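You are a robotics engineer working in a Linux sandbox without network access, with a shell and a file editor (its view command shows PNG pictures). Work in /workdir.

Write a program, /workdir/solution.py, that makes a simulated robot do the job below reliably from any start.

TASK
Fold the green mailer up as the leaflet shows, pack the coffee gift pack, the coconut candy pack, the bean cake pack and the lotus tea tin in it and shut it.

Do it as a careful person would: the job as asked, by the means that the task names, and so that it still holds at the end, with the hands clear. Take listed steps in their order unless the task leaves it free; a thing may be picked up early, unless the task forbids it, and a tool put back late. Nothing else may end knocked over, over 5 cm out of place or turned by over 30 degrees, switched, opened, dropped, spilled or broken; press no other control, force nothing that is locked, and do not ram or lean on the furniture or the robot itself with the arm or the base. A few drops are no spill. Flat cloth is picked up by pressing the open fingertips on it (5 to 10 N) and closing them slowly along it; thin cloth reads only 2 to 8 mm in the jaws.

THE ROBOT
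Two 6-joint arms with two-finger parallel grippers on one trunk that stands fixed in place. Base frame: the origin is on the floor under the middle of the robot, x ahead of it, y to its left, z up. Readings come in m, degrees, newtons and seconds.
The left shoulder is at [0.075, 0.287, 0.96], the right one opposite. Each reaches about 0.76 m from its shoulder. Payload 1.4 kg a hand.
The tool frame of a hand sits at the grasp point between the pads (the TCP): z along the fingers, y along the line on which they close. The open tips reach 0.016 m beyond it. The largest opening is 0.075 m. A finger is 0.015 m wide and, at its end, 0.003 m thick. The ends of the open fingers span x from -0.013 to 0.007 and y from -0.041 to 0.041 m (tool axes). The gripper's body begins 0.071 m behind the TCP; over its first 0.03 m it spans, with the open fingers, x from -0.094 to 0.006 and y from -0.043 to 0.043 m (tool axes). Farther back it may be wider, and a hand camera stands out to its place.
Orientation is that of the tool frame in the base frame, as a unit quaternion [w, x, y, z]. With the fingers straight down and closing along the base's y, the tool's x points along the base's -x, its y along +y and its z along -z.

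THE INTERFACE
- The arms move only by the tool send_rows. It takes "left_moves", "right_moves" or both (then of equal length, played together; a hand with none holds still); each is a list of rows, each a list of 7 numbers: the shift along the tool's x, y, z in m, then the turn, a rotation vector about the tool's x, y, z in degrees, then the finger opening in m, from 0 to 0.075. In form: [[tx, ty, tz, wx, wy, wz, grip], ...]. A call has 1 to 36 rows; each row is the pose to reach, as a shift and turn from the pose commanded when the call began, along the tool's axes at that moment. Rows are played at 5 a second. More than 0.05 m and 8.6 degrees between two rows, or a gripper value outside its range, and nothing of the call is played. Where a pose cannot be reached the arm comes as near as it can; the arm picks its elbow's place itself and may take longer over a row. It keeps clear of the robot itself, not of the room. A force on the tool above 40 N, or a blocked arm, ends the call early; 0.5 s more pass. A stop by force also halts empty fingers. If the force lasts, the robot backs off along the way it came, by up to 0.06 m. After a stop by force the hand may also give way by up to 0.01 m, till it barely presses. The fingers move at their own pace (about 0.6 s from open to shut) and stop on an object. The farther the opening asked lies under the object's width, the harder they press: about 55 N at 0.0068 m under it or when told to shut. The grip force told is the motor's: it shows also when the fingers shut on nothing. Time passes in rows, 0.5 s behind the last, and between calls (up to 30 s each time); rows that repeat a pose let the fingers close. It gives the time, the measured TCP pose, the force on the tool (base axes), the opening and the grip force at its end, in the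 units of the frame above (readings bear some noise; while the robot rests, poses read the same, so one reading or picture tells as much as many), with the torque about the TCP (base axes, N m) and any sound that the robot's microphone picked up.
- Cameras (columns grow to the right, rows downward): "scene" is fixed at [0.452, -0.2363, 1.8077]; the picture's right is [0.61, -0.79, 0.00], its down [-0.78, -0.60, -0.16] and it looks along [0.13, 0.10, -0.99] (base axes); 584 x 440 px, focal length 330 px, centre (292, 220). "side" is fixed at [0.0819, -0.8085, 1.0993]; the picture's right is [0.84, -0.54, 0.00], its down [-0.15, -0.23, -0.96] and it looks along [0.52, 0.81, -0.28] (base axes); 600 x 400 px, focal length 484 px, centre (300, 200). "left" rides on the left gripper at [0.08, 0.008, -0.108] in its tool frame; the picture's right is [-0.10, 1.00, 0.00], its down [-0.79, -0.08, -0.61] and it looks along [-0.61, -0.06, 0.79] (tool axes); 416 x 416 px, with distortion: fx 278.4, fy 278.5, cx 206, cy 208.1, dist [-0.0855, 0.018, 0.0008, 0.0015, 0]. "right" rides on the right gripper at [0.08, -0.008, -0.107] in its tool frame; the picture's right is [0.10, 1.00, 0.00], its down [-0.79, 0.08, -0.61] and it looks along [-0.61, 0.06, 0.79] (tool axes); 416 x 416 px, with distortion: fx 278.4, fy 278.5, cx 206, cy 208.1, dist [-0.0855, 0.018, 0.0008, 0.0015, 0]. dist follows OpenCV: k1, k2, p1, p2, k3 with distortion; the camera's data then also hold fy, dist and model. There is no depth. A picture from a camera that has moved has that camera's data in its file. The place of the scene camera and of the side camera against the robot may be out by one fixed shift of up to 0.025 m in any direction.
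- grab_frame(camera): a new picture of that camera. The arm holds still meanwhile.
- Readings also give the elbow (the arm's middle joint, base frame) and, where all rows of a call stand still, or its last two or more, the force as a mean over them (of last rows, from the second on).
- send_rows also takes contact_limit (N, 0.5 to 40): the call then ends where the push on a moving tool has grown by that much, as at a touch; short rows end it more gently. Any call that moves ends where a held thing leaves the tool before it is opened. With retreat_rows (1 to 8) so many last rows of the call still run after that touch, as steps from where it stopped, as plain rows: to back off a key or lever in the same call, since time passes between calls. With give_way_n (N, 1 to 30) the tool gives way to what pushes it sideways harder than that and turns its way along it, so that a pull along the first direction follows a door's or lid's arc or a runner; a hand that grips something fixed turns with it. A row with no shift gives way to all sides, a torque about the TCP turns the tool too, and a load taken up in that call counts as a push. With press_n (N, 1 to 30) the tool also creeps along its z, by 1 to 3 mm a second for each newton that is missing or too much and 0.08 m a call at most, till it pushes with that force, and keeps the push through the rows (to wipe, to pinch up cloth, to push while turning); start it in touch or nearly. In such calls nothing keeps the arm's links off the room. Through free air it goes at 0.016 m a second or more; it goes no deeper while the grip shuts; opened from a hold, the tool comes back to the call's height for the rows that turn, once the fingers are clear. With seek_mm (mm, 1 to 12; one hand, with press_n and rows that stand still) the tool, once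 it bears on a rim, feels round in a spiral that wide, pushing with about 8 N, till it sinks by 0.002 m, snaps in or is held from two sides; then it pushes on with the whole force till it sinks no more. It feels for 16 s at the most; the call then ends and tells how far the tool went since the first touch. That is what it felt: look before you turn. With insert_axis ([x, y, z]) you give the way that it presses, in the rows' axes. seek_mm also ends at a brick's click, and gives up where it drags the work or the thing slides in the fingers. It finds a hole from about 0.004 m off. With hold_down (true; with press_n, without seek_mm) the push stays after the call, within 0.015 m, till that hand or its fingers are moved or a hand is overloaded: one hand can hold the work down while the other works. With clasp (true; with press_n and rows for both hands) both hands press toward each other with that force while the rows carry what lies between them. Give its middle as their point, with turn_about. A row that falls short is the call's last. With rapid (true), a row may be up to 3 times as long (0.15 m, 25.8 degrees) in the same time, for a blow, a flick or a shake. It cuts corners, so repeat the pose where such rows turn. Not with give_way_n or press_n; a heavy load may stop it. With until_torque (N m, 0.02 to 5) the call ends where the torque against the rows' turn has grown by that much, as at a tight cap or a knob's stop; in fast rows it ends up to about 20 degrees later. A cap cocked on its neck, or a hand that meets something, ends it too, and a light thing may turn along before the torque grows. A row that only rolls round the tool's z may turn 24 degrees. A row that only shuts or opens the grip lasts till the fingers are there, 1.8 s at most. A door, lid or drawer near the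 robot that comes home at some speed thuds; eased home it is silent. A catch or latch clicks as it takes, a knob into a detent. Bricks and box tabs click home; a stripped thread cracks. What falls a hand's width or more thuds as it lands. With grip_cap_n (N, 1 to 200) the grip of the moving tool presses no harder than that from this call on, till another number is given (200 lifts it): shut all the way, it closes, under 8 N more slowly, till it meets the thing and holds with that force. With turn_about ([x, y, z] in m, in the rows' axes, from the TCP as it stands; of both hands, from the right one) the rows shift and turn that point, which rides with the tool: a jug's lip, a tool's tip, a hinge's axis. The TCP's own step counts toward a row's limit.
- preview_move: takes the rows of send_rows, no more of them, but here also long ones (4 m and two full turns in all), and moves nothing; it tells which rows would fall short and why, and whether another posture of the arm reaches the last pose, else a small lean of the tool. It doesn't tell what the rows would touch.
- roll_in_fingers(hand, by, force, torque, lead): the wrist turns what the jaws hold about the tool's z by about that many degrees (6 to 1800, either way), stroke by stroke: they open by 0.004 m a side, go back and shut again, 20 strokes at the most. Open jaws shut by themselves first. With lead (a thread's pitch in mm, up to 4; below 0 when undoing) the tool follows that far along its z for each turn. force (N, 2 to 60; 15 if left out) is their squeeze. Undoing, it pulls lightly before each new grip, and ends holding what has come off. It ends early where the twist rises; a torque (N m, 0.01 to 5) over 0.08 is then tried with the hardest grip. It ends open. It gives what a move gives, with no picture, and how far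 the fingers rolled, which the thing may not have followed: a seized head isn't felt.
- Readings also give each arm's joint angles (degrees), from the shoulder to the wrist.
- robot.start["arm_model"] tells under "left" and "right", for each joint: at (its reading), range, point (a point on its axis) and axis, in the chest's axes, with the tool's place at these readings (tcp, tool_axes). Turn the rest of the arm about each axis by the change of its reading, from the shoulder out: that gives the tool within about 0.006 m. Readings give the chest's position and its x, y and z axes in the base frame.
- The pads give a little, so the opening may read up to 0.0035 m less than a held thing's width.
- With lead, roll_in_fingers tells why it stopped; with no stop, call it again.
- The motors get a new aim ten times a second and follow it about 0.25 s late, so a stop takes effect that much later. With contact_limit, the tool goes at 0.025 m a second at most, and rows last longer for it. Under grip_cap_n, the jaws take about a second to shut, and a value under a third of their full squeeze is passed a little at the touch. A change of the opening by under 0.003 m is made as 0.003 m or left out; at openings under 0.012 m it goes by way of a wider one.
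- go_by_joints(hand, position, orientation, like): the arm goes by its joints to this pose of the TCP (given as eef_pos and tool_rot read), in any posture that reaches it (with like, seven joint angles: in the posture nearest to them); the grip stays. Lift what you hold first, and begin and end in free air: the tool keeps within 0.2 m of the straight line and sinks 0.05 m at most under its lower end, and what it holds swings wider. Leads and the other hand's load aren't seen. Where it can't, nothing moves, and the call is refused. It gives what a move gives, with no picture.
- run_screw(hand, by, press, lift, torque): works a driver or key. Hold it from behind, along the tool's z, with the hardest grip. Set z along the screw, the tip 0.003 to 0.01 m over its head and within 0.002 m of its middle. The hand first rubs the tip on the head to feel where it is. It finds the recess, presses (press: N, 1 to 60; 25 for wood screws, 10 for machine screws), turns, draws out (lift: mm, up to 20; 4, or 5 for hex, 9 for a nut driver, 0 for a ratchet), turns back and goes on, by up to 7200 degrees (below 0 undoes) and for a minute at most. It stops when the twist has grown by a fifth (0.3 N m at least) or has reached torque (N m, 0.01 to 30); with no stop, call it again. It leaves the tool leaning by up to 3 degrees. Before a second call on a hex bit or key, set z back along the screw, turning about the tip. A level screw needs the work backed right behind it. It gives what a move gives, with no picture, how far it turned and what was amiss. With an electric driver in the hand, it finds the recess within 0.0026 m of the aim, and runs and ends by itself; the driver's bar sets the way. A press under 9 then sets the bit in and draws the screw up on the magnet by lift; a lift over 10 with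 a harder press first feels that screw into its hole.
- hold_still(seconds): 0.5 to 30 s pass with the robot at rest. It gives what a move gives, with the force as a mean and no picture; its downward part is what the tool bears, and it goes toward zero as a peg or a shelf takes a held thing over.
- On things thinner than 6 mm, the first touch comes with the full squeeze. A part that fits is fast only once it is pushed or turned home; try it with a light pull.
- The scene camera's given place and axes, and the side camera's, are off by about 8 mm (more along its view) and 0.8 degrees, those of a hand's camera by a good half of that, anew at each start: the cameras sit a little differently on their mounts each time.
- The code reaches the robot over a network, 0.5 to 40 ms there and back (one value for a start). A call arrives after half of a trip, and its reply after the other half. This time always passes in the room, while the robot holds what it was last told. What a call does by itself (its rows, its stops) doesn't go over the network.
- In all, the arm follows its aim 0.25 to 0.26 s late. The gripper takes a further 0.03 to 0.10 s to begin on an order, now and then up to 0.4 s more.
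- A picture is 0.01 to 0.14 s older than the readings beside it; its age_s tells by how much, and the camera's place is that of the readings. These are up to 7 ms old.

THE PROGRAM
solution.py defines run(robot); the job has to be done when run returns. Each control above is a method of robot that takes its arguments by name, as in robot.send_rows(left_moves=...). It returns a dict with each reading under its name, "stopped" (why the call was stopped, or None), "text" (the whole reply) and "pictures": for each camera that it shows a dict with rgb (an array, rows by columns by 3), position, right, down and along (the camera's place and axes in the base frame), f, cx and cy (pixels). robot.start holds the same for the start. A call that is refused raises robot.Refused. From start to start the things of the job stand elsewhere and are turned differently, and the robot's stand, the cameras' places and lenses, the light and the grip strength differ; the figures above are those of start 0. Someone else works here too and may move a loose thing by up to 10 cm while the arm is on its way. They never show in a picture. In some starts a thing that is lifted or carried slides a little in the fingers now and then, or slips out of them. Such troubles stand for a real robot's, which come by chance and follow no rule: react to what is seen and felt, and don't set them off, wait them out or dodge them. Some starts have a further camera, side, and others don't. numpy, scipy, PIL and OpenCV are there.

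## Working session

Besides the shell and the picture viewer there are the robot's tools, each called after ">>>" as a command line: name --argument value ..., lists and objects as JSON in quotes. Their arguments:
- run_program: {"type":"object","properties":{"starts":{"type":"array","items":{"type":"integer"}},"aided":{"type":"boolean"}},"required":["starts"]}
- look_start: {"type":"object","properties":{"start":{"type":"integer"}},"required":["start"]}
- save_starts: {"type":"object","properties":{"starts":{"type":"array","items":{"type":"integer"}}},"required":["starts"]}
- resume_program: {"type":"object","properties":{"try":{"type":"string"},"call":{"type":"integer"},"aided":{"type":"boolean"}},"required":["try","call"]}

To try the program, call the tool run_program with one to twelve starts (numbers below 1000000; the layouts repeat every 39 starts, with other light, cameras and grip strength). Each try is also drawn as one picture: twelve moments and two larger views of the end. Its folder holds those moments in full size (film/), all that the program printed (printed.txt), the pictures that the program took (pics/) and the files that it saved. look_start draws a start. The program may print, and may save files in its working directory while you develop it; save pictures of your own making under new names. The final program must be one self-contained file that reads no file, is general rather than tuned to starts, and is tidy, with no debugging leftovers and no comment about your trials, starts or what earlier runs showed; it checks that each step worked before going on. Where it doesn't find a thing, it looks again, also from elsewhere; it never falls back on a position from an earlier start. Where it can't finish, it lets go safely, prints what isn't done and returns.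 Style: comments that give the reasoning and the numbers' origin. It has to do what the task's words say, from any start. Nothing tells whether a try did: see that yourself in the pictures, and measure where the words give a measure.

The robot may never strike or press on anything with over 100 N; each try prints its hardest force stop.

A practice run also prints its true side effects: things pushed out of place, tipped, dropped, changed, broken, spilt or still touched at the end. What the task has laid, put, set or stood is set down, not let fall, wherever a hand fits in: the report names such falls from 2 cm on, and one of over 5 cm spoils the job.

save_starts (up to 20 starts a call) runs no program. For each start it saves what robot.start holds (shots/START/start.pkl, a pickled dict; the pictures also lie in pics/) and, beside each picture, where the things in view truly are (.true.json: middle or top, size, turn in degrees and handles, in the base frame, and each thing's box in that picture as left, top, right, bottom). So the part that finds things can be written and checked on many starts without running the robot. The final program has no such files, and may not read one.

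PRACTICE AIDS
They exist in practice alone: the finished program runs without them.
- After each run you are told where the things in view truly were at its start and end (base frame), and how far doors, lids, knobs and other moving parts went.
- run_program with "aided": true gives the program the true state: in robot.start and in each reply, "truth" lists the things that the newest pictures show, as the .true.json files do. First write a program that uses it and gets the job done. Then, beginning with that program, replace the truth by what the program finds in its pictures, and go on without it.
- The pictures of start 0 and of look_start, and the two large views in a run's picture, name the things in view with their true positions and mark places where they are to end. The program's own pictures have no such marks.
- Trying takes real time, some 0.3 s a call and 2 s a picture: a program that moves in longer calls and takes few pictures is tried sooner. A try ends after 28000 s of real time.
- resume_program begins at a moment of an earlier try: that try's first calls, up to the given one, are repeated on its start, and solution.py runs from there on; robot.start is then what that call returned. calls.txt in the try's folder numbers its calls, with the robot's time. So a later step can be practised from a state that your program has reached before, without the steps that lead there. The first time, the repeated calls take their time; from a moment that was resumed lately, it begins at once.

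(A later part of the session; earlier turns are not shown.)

View /workdir/runs/023_start17/film.png

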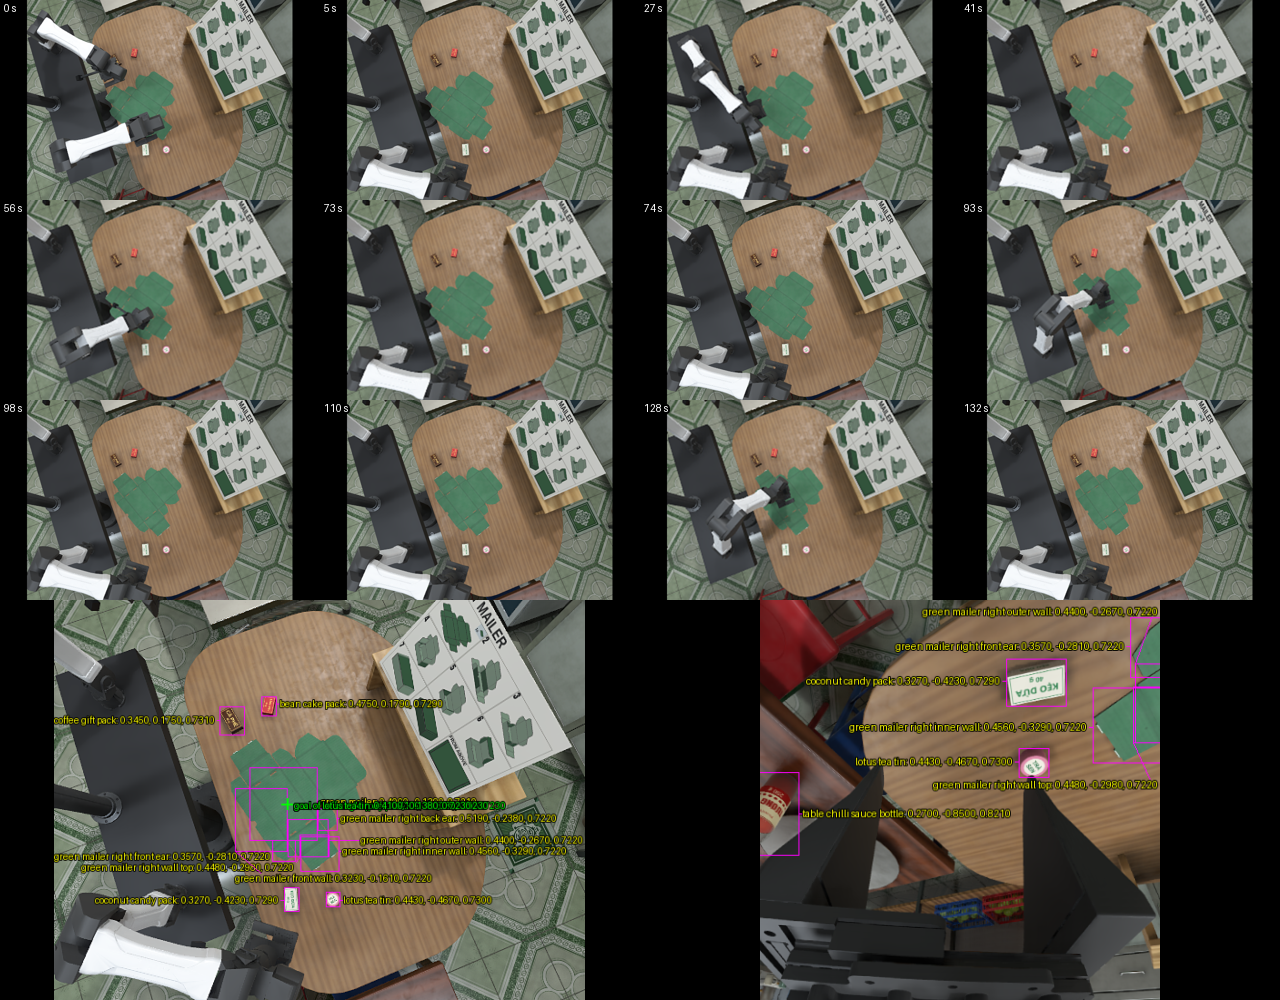

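```bash
cd /workdir; ls; ls dev src; wc -l src/*.py dev/*.py
```

```text
dev
pics
runs
shots
solution.py
src
start0
v
dev:
avg.npy
build.py
c1.py
c2.py
c3.py
c4.py
c5.py
cal
cal8.pkl
colF.npz
colS.pkl
colfit.py
colfit2.py
d1.py
des.py
e1.py
e10.py
e2.py
e3.py
e4.py
e5.py
e6.py
e7.py
e8.py
e9.py
fake.py
fits.pkl
flat.py
harness.py
kcal.py
ld.py
lib0.py
mk.py
mont.py
o.sh
rect.py
showavg.py
stiff.py
t1.py
tips.py
ws.py
x1.py
x2.py

src:
a_geo.py
b_box.py
c_body.py
d_see.py
e_cal.py
f_fold.py
   167 src/a_geo.py
    69 src/b_box.py
   264 src/c_body.py
   181 src/d_see.py
   135 src/e_cal.py
   101 src/f_fold.py
     7 dev/build.py
    18 dev/c1.py
    68 dev/c2.py
     9 dev/c3.py
     7 dev/c4.py
    31 dev/c5.py
    27 dev/colfit.py
    36 dev/colfit2.py
     6 dev/d1.py
    53 dev/des.py
    22 dev/e1.py
    26 dev/e10.py
    30 dev/e2.py
    15 dev/e3.py
    10 dev/e4.py
    17 dev/e5.py
    40 dev/e6.py
    44 dev/e7.py
    38 dev/e8.py
    21 dev/e9.py
    20 dev/fake.py
    76 dev/flat.py
    83 dev/harness.py
    34 dev/kcal.py
     3 dev/ld.py
   173 dev/lib0.py
    10 dev/mk.py
    14 dev/mont.py
    49 dev/rect.py
     8 dev/showavg.py
    16 dev/stiff.py
    11 dev/t1.py
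    15 dev/tips.py
    12 dev/ws.py
    25 dev/x1.py
    16 dev/x2.py
  2007 total
```

```bash
cd /workdir; cat src/a_geo.py src/b_box.py
```

```text
import math

import cv2
import numpy as np
from scipy.ndimage import map_coordinates
from scipy.optimize import least_squares

# Lengths are in mm and forces in N throughout; only the robot's calls use metres.
TABLE = 720.0
UP = np.array([0.0, 0.0, 1.0])


class Failed(Exception):
    """A step could not be done; the text says what is missing."""


# ---------------------------------------------------------------- geometry

def turn(vector):
    """Rotation matrix of a rotation vector in radians."""
    return cv2.Rodrigues(np.asarray(vector, float))[0]


def turn_vector(R):
    angle = math.acos(min(1.0, max(-1.0, (np.trace(R) - 1) / 2)))
    if angle > 3.0:
        return cv2.Rodrigues(np.ascontiguousarray(R))[0].ravel()
    axis = np.array([R[2, 1] - R[1, 2], R[0, 2] - R[2, 0], R[1, 0] - R[0, 1]])
    return axis * (0.5 if angle < 1e-4 else angle / (2 * math.sin(angle)))


def sin(degrees):
    return math.sin(math.radians(degrees))


def cos(degrees):
    return math.cos(math.radians(degrees))


def rot_x(degrees):
    c, s = cos(degrees), sin(degrees)
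    return np.array([[1, 0, 0], [0, c, -s], [0, s, c]])


def rot_y(degrees):
    c, s = cos(degrees), sin(degrees)
    return np.array([[c, 0, s], [0, 1, 0], [-s, 0, c]])


def rot_z(degrees):
    c, s = cos(degrees), sin(degrees)
    return np.array([[c, -s, 0], [s, c, 0], [0, 0, 1]])


def pose(p=(0, 0, 0), R=np.eye(3)):
    T = np.eye(4)
    T[:3, :3], T[:3, 3] = R, p
    return T


def nudge(six):
    """Pose of a small shift (first three) and turn (last three, radians)."""
    return pose(six[:3], turn(six[3:]))


def inverse(T):
    return pose(-T[:3, :3].T @ T[:3, 3], T[:3, :3].T)


def apply(T, points):
    return np.asarray(points, float) @ T[:3, :3].T + T[:3, 3]


def on_table(x, y, yaw):
    return pose((x, y, TABLE), rot_z(yaw))


def yaw_of(T):
    return math.degrees(math.atan2(T[1, 0], T[0, 0]))


def unit(v):
    v = np.asarray(v, float)
    return v / (np.linalg.norm(v, axis=-1, keepdims=True) + 1e-12)


def from_quaternion(q):
    w, x, y, z = unit(q)
    return np.array([[1 - 2 * (y * y + z * z), 2 * (x * y - w * z), 2 * (x * z + w * y)],
                     [2 * (x * y + w * z), 1 - 2 * (x * x + z * z), 2 * (y * z - w * x)],
                     [2 * (x * z - w * y), 2 * (y * z + w * x), 1 - 2 * (x * x + y * y)]])


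def to_quaternion(R):
    vector = turn_vector(R)
    half = np.linalg.norm(vector) / 2
    return [math.cos(half), *map(float, math.sin(half) * unit(vector))]


def lean(toward, tilt, yaw):
    """A hand's orientation: turned by yaw about the vertical (0: camera on the near side,
    jaws closing along y), then the fingertips swung by tilt toward the azimuth given."""
    return rot_z(toward) @ rot_y(-tilt) @ rot_z(yaw - toward) @ rot_y(180)


# ---------------------------------------------------------------- the arms
# Both arms are the same chain (figures from robot.start["arm_model"]): a vertical axis, three
# parallel ones, a wrist that swings sideways, and a roll. Angles here are in radians and have
# the same sense for both arms.

SIGN = {'left': 1, 'right': -1}
SHOULDER_Z, SHOULDER_OUT, UPPER_ARM, FOREARM, WRIST = 960.0, 20.0, 264.0, 252.3, 74.0
ELBOW_BEND = math.radians(13.75)
WRIST_TO_TCP = np.array([44.0, 0.0, 166.0])
LIMITS = np.radians([[-145, 145], [-88, 118], [2, 175], [-88, 88], [-88, 88], [-118, 118]])


def chain(side, q):
    """The tool's pose, and each joint's axis and a point on it."""
    out = np.array([math.cos(q[0]), math.sin(q[0]), 0.0])
    across = np.array([-out[1], out[0], 0.0])
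    points = [np.array([60.0, 300.0 * SIGN[side], SHOULDER_Z])]
    pitch = q[1] + q[2] + q[3]
    for length, slope in ((SHOULDER_OUT, math.pi / 2), (UPPER_ARM, q[1]),
                          (FOREARM, q[1] + q[2] - ELBOW_BEND), (WRIST, pitch)):
        points.append(points[-1] + length * (math.sin(slope) * out + math.cos(slope) * UP))
    wrist = rot_z(math.degrees(q[0])) @ rot_y(math.degrees(pitch))
    R = wrist @ rot_x(math.degrees(q[4])) @ rot_z(math.degrees(q[5]))
    axes = np.array([UP, across, across, across, wrist[:, 0], R[:, 2]])
    return pose(points[-1] + R @ WRIST_TO_TCP, R), axes, np.array(points + points[-1:])


def forward(side, q):
    return chain(side, q)[0]


def solve(side, T):
    """Joint angles for a pose, and the room left to the nearest limit in degrees (< 0: none)."""
    R = T[:3, :3]
    x, y, z = T[:3, 3] - R @ WRIST_TO_TCP - (60.0, 300.0 * SIGN[side], SHOULDER_Z)
    azimuth = math.atan2(y, x)
    local = rot_z(-math.degrees(azimuth)) @ R
    pitch = math.atan2(local[0, 2], local[2, 2]) % (2 * math.pi)
    swing = -math.asin(min(1.0, max(-1.0, local[1, 2])))
    roll = math.atan2(local[1, 0], local[1, 1])
    out = math.hypot(x, y) - SHOULDER_OUT - WRIST * math.sin(pitch)
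    high = z - WRIST * math.cos(pitch)
    c = (out * out + high * high - UPPER_ARM ** 2 - FOREARM ** 2) / (2 * UPPER_ARM * FOREARM)
    bend = math.acos(min(1.0, max(-1.0, c)))
    shoulder = math.atan2(out, high) - math.atan2(FOREARM * math.sin(bend),
                                                  UPPER_ARM + FOREARM * math.cos(bend))
    elbow = bend + ELBOW_BEND
    q = np.array([azimuth, shoulder, elbow, pitch - shoulder - elbow, swing, roll])
    room = min((q - LIMITS[:, 0]).min(), (LIMITS[:, 1] - q).min(), 2 * (0.96 - c))
    return q, math.degrees(room)


def torques(side, q, point, force):
    """The joints' torques in N m from the arm's weight, and those that push with this force."""
    T, axes, joints = chain(side, q)
    weight = np.zeros(6)
    for mass, centre, carriers in ((1.2, (joints[1] + joints[2]) / 2, 2), (1.0, (joints[2] + joints[3]) / 2, 3),
                                   (0.45, joints[4], 4), (1.1, apply(T, (-41, 0, -111)), 5)):
        arms = centre - joints[:carriers]
        weight[:carriers] -= 9.81 * mass * (axes[:carriers, 0] * arms[:, 1] - axes[:carriers, 1] * arms[:, 0])
    return weight / 1000, (axes * np.cross(apply(T, point) - joints, force)).sum(1) / 1000


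# ---------------------------------------------------------------- the mailer
# Mailer frame: origin on the table under the middle of the floor, x toward the lid, y to the
# left. The outline and creases were measured on rectified pictures of the flat blank. A crease's
# angle is 0 when flat and 90 in the finished box.

CARD = 2.6
WALL_X, EAR_Y, SIDE_Y, LID_X, TUCK_X, WING_Y = 56.5, 100.0, 103.3, 114.1, 224.0, 92.4
TOP_Y, INNER_Y, RIM_Y = 161.3, 168.1, 222.6


def both_halves(half):
    return half + [(x, -y) for x, y in half[::-1] if y]


def make_panels():
    """name: (parent, point on the crease, its axis, outline on the flat blank), parents first."""
    panels = {
        'floor': (None, None, None, both_halves([(-WALL_X, SIDE_Y), (WALL_X, SIDE_Y)])),
        'front': ('floor', (-WALL_X, 0), (0, 1), both_halves([(-LID_X, EAR_Y), (-WALL_X, EAR_Y)])),
        'back': ('floor', (WALL_X, 0), (0, -1), both_halves([(WALL_X, EAR_Y), (LID_X, EAR_Y)])),
        'lid': ('back', (LID_X, 0), (0, -1), both_halves([(LID_X, WING_Y), (TUCK_X, WING_Y)])),
        'tuck': ('lid', (TUCK_X, 0), (0, -1), both_halves(
            [(TUCK_X, 86.7), (255, 86.7), (265.3, 84), (272.6, 76.7), (275.3, 66.5)]))}
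    ear = [(59.5, EAR_Y), (59.5, 148), (62, 150.8), (96.5, 150.8), (109.7, 126), (112, EAR_Y)]
    wing = [(116.5, WING_Y), (117.6, 101.3), (126.6, 114.4), (139.8, 126.3), (160, 140), (200, 140),
            (216.5, WING_Y)]
    for side, s in SIGN.items():
        for name, parent, crease, outline in (
                ('front ear', 'front', EAR_Y, [(-x, y) for x, y in ear]),
                ('back ear', 'back', EAR_Y, ear),
                ('wing', 'lid', WING_Y, wing),
                ('outer', 'floor', SIDE_Y, [(-57.3, SIDE_Y), (-57.3, TOP_Y), (57.3, TOP_Y), (57.3, SIDE_Y)]),
                ('top', side + ' outer', TOP_Y, [(-53.3, TOP_Y), (-53.3, INNER_Y), (53.3, INNER_Y), (53.3, TOP_Y)]),
                ('inner', side + ' top', INNER_Y, [(-53, INNER_Y), (-49.8, RIM_Y), (49.8, RIM_Y), (53, INNER_Y)])):
            panels[f'{side} {name}'] = (parent, (0, s * crease), (s, 0), [(x, s * y) for x, y in outline])
    return panels


PANELS = make_panels()
PANEL_LOW = np.array([np.min(p[3], 0) for p in PANELS.values()])
PANEL_HIGH = np.array([np.max(p[3], 0) for p in PANELS.values()])


class Mailer:
    """Where the mailer lies and how far each crease is folded, as far as is known."""

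    def __init__(self, place, folds=None):
        self.place = place
        self.folds = dict.fromkeys(list(PANELS)[1:], 0.0)
        self.folds.update(folds or {})

    def frames(self):
        """For each panel, the pose that takes a point of the flat blank to where it now is."""
        frames = {'floor': self.place}
        for name, fold in self.folds.items():
            parent, point, axis, _ = PANELS[name]
            R = turn(np.array([*axis, 0.0]) * math.radians(fold))
            pivot = np.array([*point, CARD / 2])
            frames[name] = frames[parent] @ pose(pivot - R @ pivot, R)
        return frames


def panel_gaps(frames, points):
    """Distances from points to the rectangles round the panels (frames stacked in PANELS' order)."""
    local = np.einsum('kpi,kij->kpj', points[None] - frames[:, None, :3, 3], frames[:, :3, :3])
    flat = local[..., :2] - np.clip(local[..., :2], PANEL_LOW[:, None], PANEL_HIGH[:, None])
    return np.sqrt((flat ** 2).sum(-1) + (local[..., 2] - CARD / 2) ** 2) - CARD / 2
```

```bash
cd /workdir; cat src/c_body.py
```

```text
# ---------------------------------------------------------------- moving

# Stiffness of the joints in N m / rad, found by pressing on the table. A push is made by
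# commanding each joint beyond its place by torque / stiffness.
STIFFNESS = np.array([80.0, 80.0, 80.0, 10.0, 10.0, 10.0])
# Each joint rests this far short of its command (friction; for the first also play in the gear).
LAG = np.radians([0.25, 0.38, 0.27, 0.24, 0.25, 0.22])
PLAY = np.radians([0.13, 0, 0, 0, 0, 0])
# How far the links give under load unseen by the motors, per N m; fitted to hand-camera pictures.
FLEX = np.radians([0.0, 0.05, 0.08, 0.4, 1.0, 0.0])
# The same fit puts the shoulders this far off their nominal place (mm, then radians).
USUAL_SEAT = np.array([3.0, 1.0, -3.0, 0.0, -0.0213, 0.0])
TIP = np.array([0.0, 0.0, 16.0])
OPEN = 75.0
# Balls (x, y, z, radius in the tool frame) that cover the hand; a finger's y counts from its pad.
FINGER_BALLS = np.array([[0, 1, 11, 6], [-3, 2, 0, 8], [-3, 3, -13, 9], [-19, 3, -14, 10], [-7, 7, -32, 13],
                         [-35, 7, -34, 14], [-58, 10, -52, 16], [-10, 10, -52, 16]], float)
HAND_BALLS = np.array([[x, y, -80, 27] for x in (-16, -44, -72) for y in (-22, 22)]
                      + [[-44, 0, -120, 35], [-44, 0, -166, 35], [88, 0, -122, 20], [50, 0, -125, 14],
                         [15, 0, -125, 14]], float)
# The robot's own deck, seen in the scene camera: it reaches out to here and is this high.
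DECK_X, DECK_Z = 170.0, 900.0


def ball_gap(a, b):
    return (np.linalg.norm(a[:, None, :3] - b[None, :, :3], axis=2) - a[:, None, 3] - b[None, :, 3]).min()


class Aim:
    """A wish for one hand: its point `tip` at p, turned to R, pushing with `force`."""

    def __init__(self, p, R, gap, force=(0, 0, 0), tip=TIP):
        self.p, self.R, self.gap = np.array(p, float), R, float(gap)
        self.force, self.tip = np.array(force, float), np.array(tip, float)

    def tool(self):
        return pose(self.p - self.R @ self.tip, self.R)

    def but(self, shift=(0, 0, 0), **changes):
        new = Aim(self.p + shift, self.R, self.gap, self.force, self.tip)
        for name, value in changes.items():
            setattr(new, name, value if name == 'gap' else np.array(value, float))
        return new

    def toward(self, other, t):
        start = apply(self.tool(), other.tip)
        return Aim(start + t * (other.p - start), self.R @ turn(t * turn_vector(self.R.T @ other.R)),
                   self.gap + t * (other.gap - self.gap), self.force + t * (other.force - self.force), other.tip)


def seat_pose(seat):
    return pose(SHOULDER_Z * UP) @ nudge(seat) @ pose(-SHOULDER_Z * UP)


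class Arm:
    """One arm's readings, its last command, and what is known of its errors."""

    def __init__(self, side, reply):
        self.side = side
        self.seat = seat_pose(USUAL_SEAT)
        self.offsets = np.zeros(6)      # true joint angles less the read ones
        self.mount = np.eye(4)          # how the hand's camera sits off its given place
        self.heading = np.zeros(6)      # the way each joint last turned, -1 to 1
        self.note(reply)
        self.gap_command = min(OPEN, self.gap)
        self.aim = Aim((0, 0, 0), np.eye(3), 0)
        self.lose_track()

    def note(self, reply):
        self.read = pose(np.array(reply[self.side + '_eef_pos']) * 1000,
                         from_quaternion(reply[self.side + '_tool_rot']))
        self.q_read = solve(self.side, self.read)[0]
        self.gap = reply[self.side + '_finger_gap'] * 1000

    def lose_track(self):
        """After a call was cut short, the robot's command is only known to be near the reading."""
        self.command, self.q_motor, self.exact = self.read, self.q_read, False
        self.aim = self.here(self.aim.tip)

    def loaded_joints(self):
        """The read joint angles with the links' give added, but not yet the offsets."""
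        weight = torques(self.side, self.q_read, TIP, np.zeros(3))[0]
        return self.q_read + FLEX * (weight - STIFFNESS * (self.q_motor - self.q_read)) - PLAY * self.heading

    def joints(self):
        return self.loaded_joints() + self.offsets

    def tool(self):
        return self.seat @ forward(self.side, self.joints())

    def here(self, tip=TIP):
        T = self.tool()
        return Aim(apply(T, tip), T[:3, :3], self.gap_command, tip=tip)

    def solve(self, aim):
        """True joint angles for an aim, the motors' angles that bring it about, and the room left."""
        q, room = solve(self.side, inverse(self.seat) @ aim.tool())
        weight, push = torques(self.side, q, aim.tip, aim.force)
        motor = q - self.offsets - FLEX * (weight - push) + push / STIFFNESS
        return q, motor, min(room + 3, solve(self.side, forward(self.side, motor))[1])

    def balls(self, q=None, gap=None):
        """Balls that cover the arm from the elbow on."""
        T, axes, joints = chain(self.side, self.joints() if q is None else q)
        finger = FINGER_BALLS + (0, (self.gap if gap is None else gap) / 2, 0, 0)
        hand = np.vstack([finger, finger * (1, -1, 1, 1), HAND_BALLS])
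        hand[:, :3] = apply(T, hand[:, :3])
        forearm = [[*(joints[3] + t * (joints[2] - joints[3])), 38] for t in (0, 0.25, 0.5, 0.75, 1)]
        balls = np.vstack([hand, forearm, [*(joints[4] - 55 * axes[4]), 35]])
        balls[:, :3] = apply(self.seat, balls[:, :3])
        return balls

    def track(self, motors, gaps):
        """Rows through these motor angles: split to a row's limits, and ahead by the joints' lag."""
        rows = []
        for motor, gap in zip(motors, gaps):
            start = self.q_motor
            step = inverse(forward(self.side, start)) @ forward(self.side, motor)
            parts = math.ceil(max(np.linalg.norm(step[:3, 3]) / 42, np.linalg.norm(turn_vector(step[:3, :3])) / 0.125,
                                  1e-6))
            self.heading = np.clip(self.heading + (motor - start) / 0.003, -1, 1)
            rows += [(forward(self.side, start + (motor - start) * (i + 1) / parts + LAG * self.heading), gap)
                     for i in range(parts)]
            self.q_motor = motor
        return rows


class Body:
    """Both arms: turns aims into rows and keeps track of what was commanded."""

    def __init__(self, robot):
        self.robot = robot
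        self.arms = {side: Arm(side, robot.start) for side in SIGN}
        self.mailer = None
        self.reply = robot.start
        self.scene_mount = np.eye(4)
        self.casts = dict.fromkeys(('scene', 'left', 'right'), (0.0, 0.0, 0.0))

    def look(self, camera):
        data = self.robot.grab_frame(camera=camera)['pictures'][camera]
        if camera == 'scene':
            return Picture(data, given_camera(data) @ self.scene_mount, self.casts[camera], (0.5, 0.02))
        arm = self.arms[camera]
        place = arm.tool() @ inverse(arm.read) @ given_camera(data) @ arm.mount
        return Picture(data, place, self.casts[camera], (1.0, 0.25))

    def other(self, side):
        return self.arms['left' if side == 'right' else 'right']

    def note(self, reply):
        self.reply = reply
        for arm in self.arms.values():
            arm.note(reply)

    def play(self, tracks, **options):
        """Plays lists of (pose, gap) commands, one list a hand. False if they were cut short."""
        count = max(map(len, tracks.values()))
        tracks = {side: track + track[-1:] * (count - len(track)) for side, track in tracks.items()}
        for first in range(0, count, 36):
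            moves = {}
            for side, track in tracks.items():
                back = inverse(self.arms[side].command)
                moves[side + '_moves'] = [
                    [*map(float, (back @ T)[:3, 3] / 1000), *map(float, np.degrees(turn_vector((back @ T)[:3, :3]))),
                     min(max(gap, 0.0), OPEN) / 1000] for T, gap in track[first:first + 36]]
            self.note(self.robot.send_rows(**moves, **options))
            short = any('out of reach' in key for key in self.reply)
            for side, track in tracks.items():
                arm = self.arms[side]
                arm.command, arm.gap_command = track[first:first + 36][-1]
                if short or self.reply['stopped']:
                    arm.lose_track()
            if short or self.reply['stopped']:
                return False
        return True

    def move(self, step=20.0, swing=7.0, rest=0, options=None, **ways):
        """Moves the hands in straight lines through their aims, by `step` mm or `swing` degrees a row."""
        plans = {}
        for side, way in ways.items():
            arm, aims = self.arms[side], []
            for goal in way:
                start = aims[-1] if aims else arm.aim
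                count = math.ceil(max(np.linalg.norm(goal.p - apply(start.tool(), goal.tip)) / step,
                                      math.degrees(np.linalg.norm(turn_vector(start.R.T @ goal.R))) / swing,
                                      np.linalg.norm(goal.force - start.force) / 8, 1e-6) - 1e-7)
                aims += [start.toward(goal, (i + 1) / count) for i in range(count)]
            _, motors, rooms = zip(*map(arm.solve, aims))
            if min(rooms) < 0:
                raise Failed(f'the {side} hand cannot reach where it is needed')
            plans[side] = motors, aims
        return self.follow(plans, rest, options or {})

    def follow(self, plans, rest, options):
        tracks = {}
        for side, (motors, aims) in plans.items():
            rows = self.arms[side].track(motors, [aim.gap for aim in aims])
            tracks[side] = rows + rows[-1:] * rest
            self.arms[side].aim = aims[-1]
        return self.play(tracks, **options)

    def clearance(self, side, q, gap, frames, others):
        """How far an arm at these true joint angles stays from everything it should not touch."""
        mine = self.arms[side].balls(q, gap)
        centres, radii = mine[:, :3], mine[:, 3]
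        deck = np.hypot(np.maximum(centres[:, 0] - DECK_X, 0), np.maximum(centres[:, 2] - DECK_Z, 0))
        gaps = [(centres[:, 2] - radii).min() - TABLE - 10, (deck - radii).min(), ball_gap(mine, others) - 15]
        if frames is not None:
            gaps.append((panel_gaps(frames, centres) - radii).min())
        return min(gaps)

    def route(self, side, goal, gap):
        """True joint angles that lead to the goal through free air, by way of random higher
        postures if the direct way is barred. Near both ends only their own clearance is asked."""
        start = self.arms[side].joints()
        frames = self.mailer and np.array(list(self.mailer.frames().values()))
        others = self.other(side).balls()
        ends = [(q, self.clearance(side, q, gap, frames, others)) for q in (start, goal)]

        def free(a, b):
            for t in np.linspace(0, 1, 2 + int(np.abs(b - a).max() / 0.04))[1:]:
                q = a + t * (b - a)
                wanted = min([25.0] + [room - 2 + 25 * np.abs(q - end).max() for end, room in ends])
                if self.clearance(side, q, gap, frames, others) < wanted:
                    return False
            return True

        if free(start, goal):
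            return []
        random = np.random.default_rng(0)
        for attempt in range(400):
            spread = 0.1 + attempt / 400
            stops = []
            for t in ((0.5,), (0.1, 0.9))[attempt % 2]:
                lift = random.uniform(0, spread)
                q = start + (t + random.normal(0, 0.15)) * (goal - start) + random.normal(0, spread / 3, 6)
                stops.append(np.clip(q + lift * np.array([0, -1, 0, 1, 0, 0]), LIMITS[:, 0] + 0.1, LIMITS[:, 1] - 0.1))
            if all(free(a, b) for a, b in zip([start] + stops, stops + [goal])):
                return stops
        raise Failed(f'the {side} hand finds no free way')

    def travel(self, rest=0, **goals):
        """Takes hands through free air to their aims, by the joints."""
        plans = {}
        for side, aim in goals.items():
            arm = self.arms[side]
            q, motor, room = arm.solve(aim)
            if room < 0:
                raise Failed(f'the {side} hand cannot reach where it is needed')
            stops = [arm.q_motor] + [stop + motor - q for stop in self.route(side, q, aim.gap)] + [motor]
            motors = [a + t * (b - a) for a, b in zip(stops, stops[1:])
                      for t in np.linspace(0, 1, 2 + int(np.abs(b - a).max() / 0.35))[1:]]
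            plans[side] = motors, [aim] * len(motors)
        if not self.follow(plans, rest, {}):
            return False
        for side in goals:
            arm = self.arms[side]
            if not arm.exact:   # rows are relative; only this call takes a pose as it is
                self.note(self.robot.go_by_joints(hand=side, position=list(map(float, arm.command[:3, 3] / 1000)),
                                                  orientation=to_quaternion(arm.command[:3, :3])))
                arm.exact = True
        return True
```

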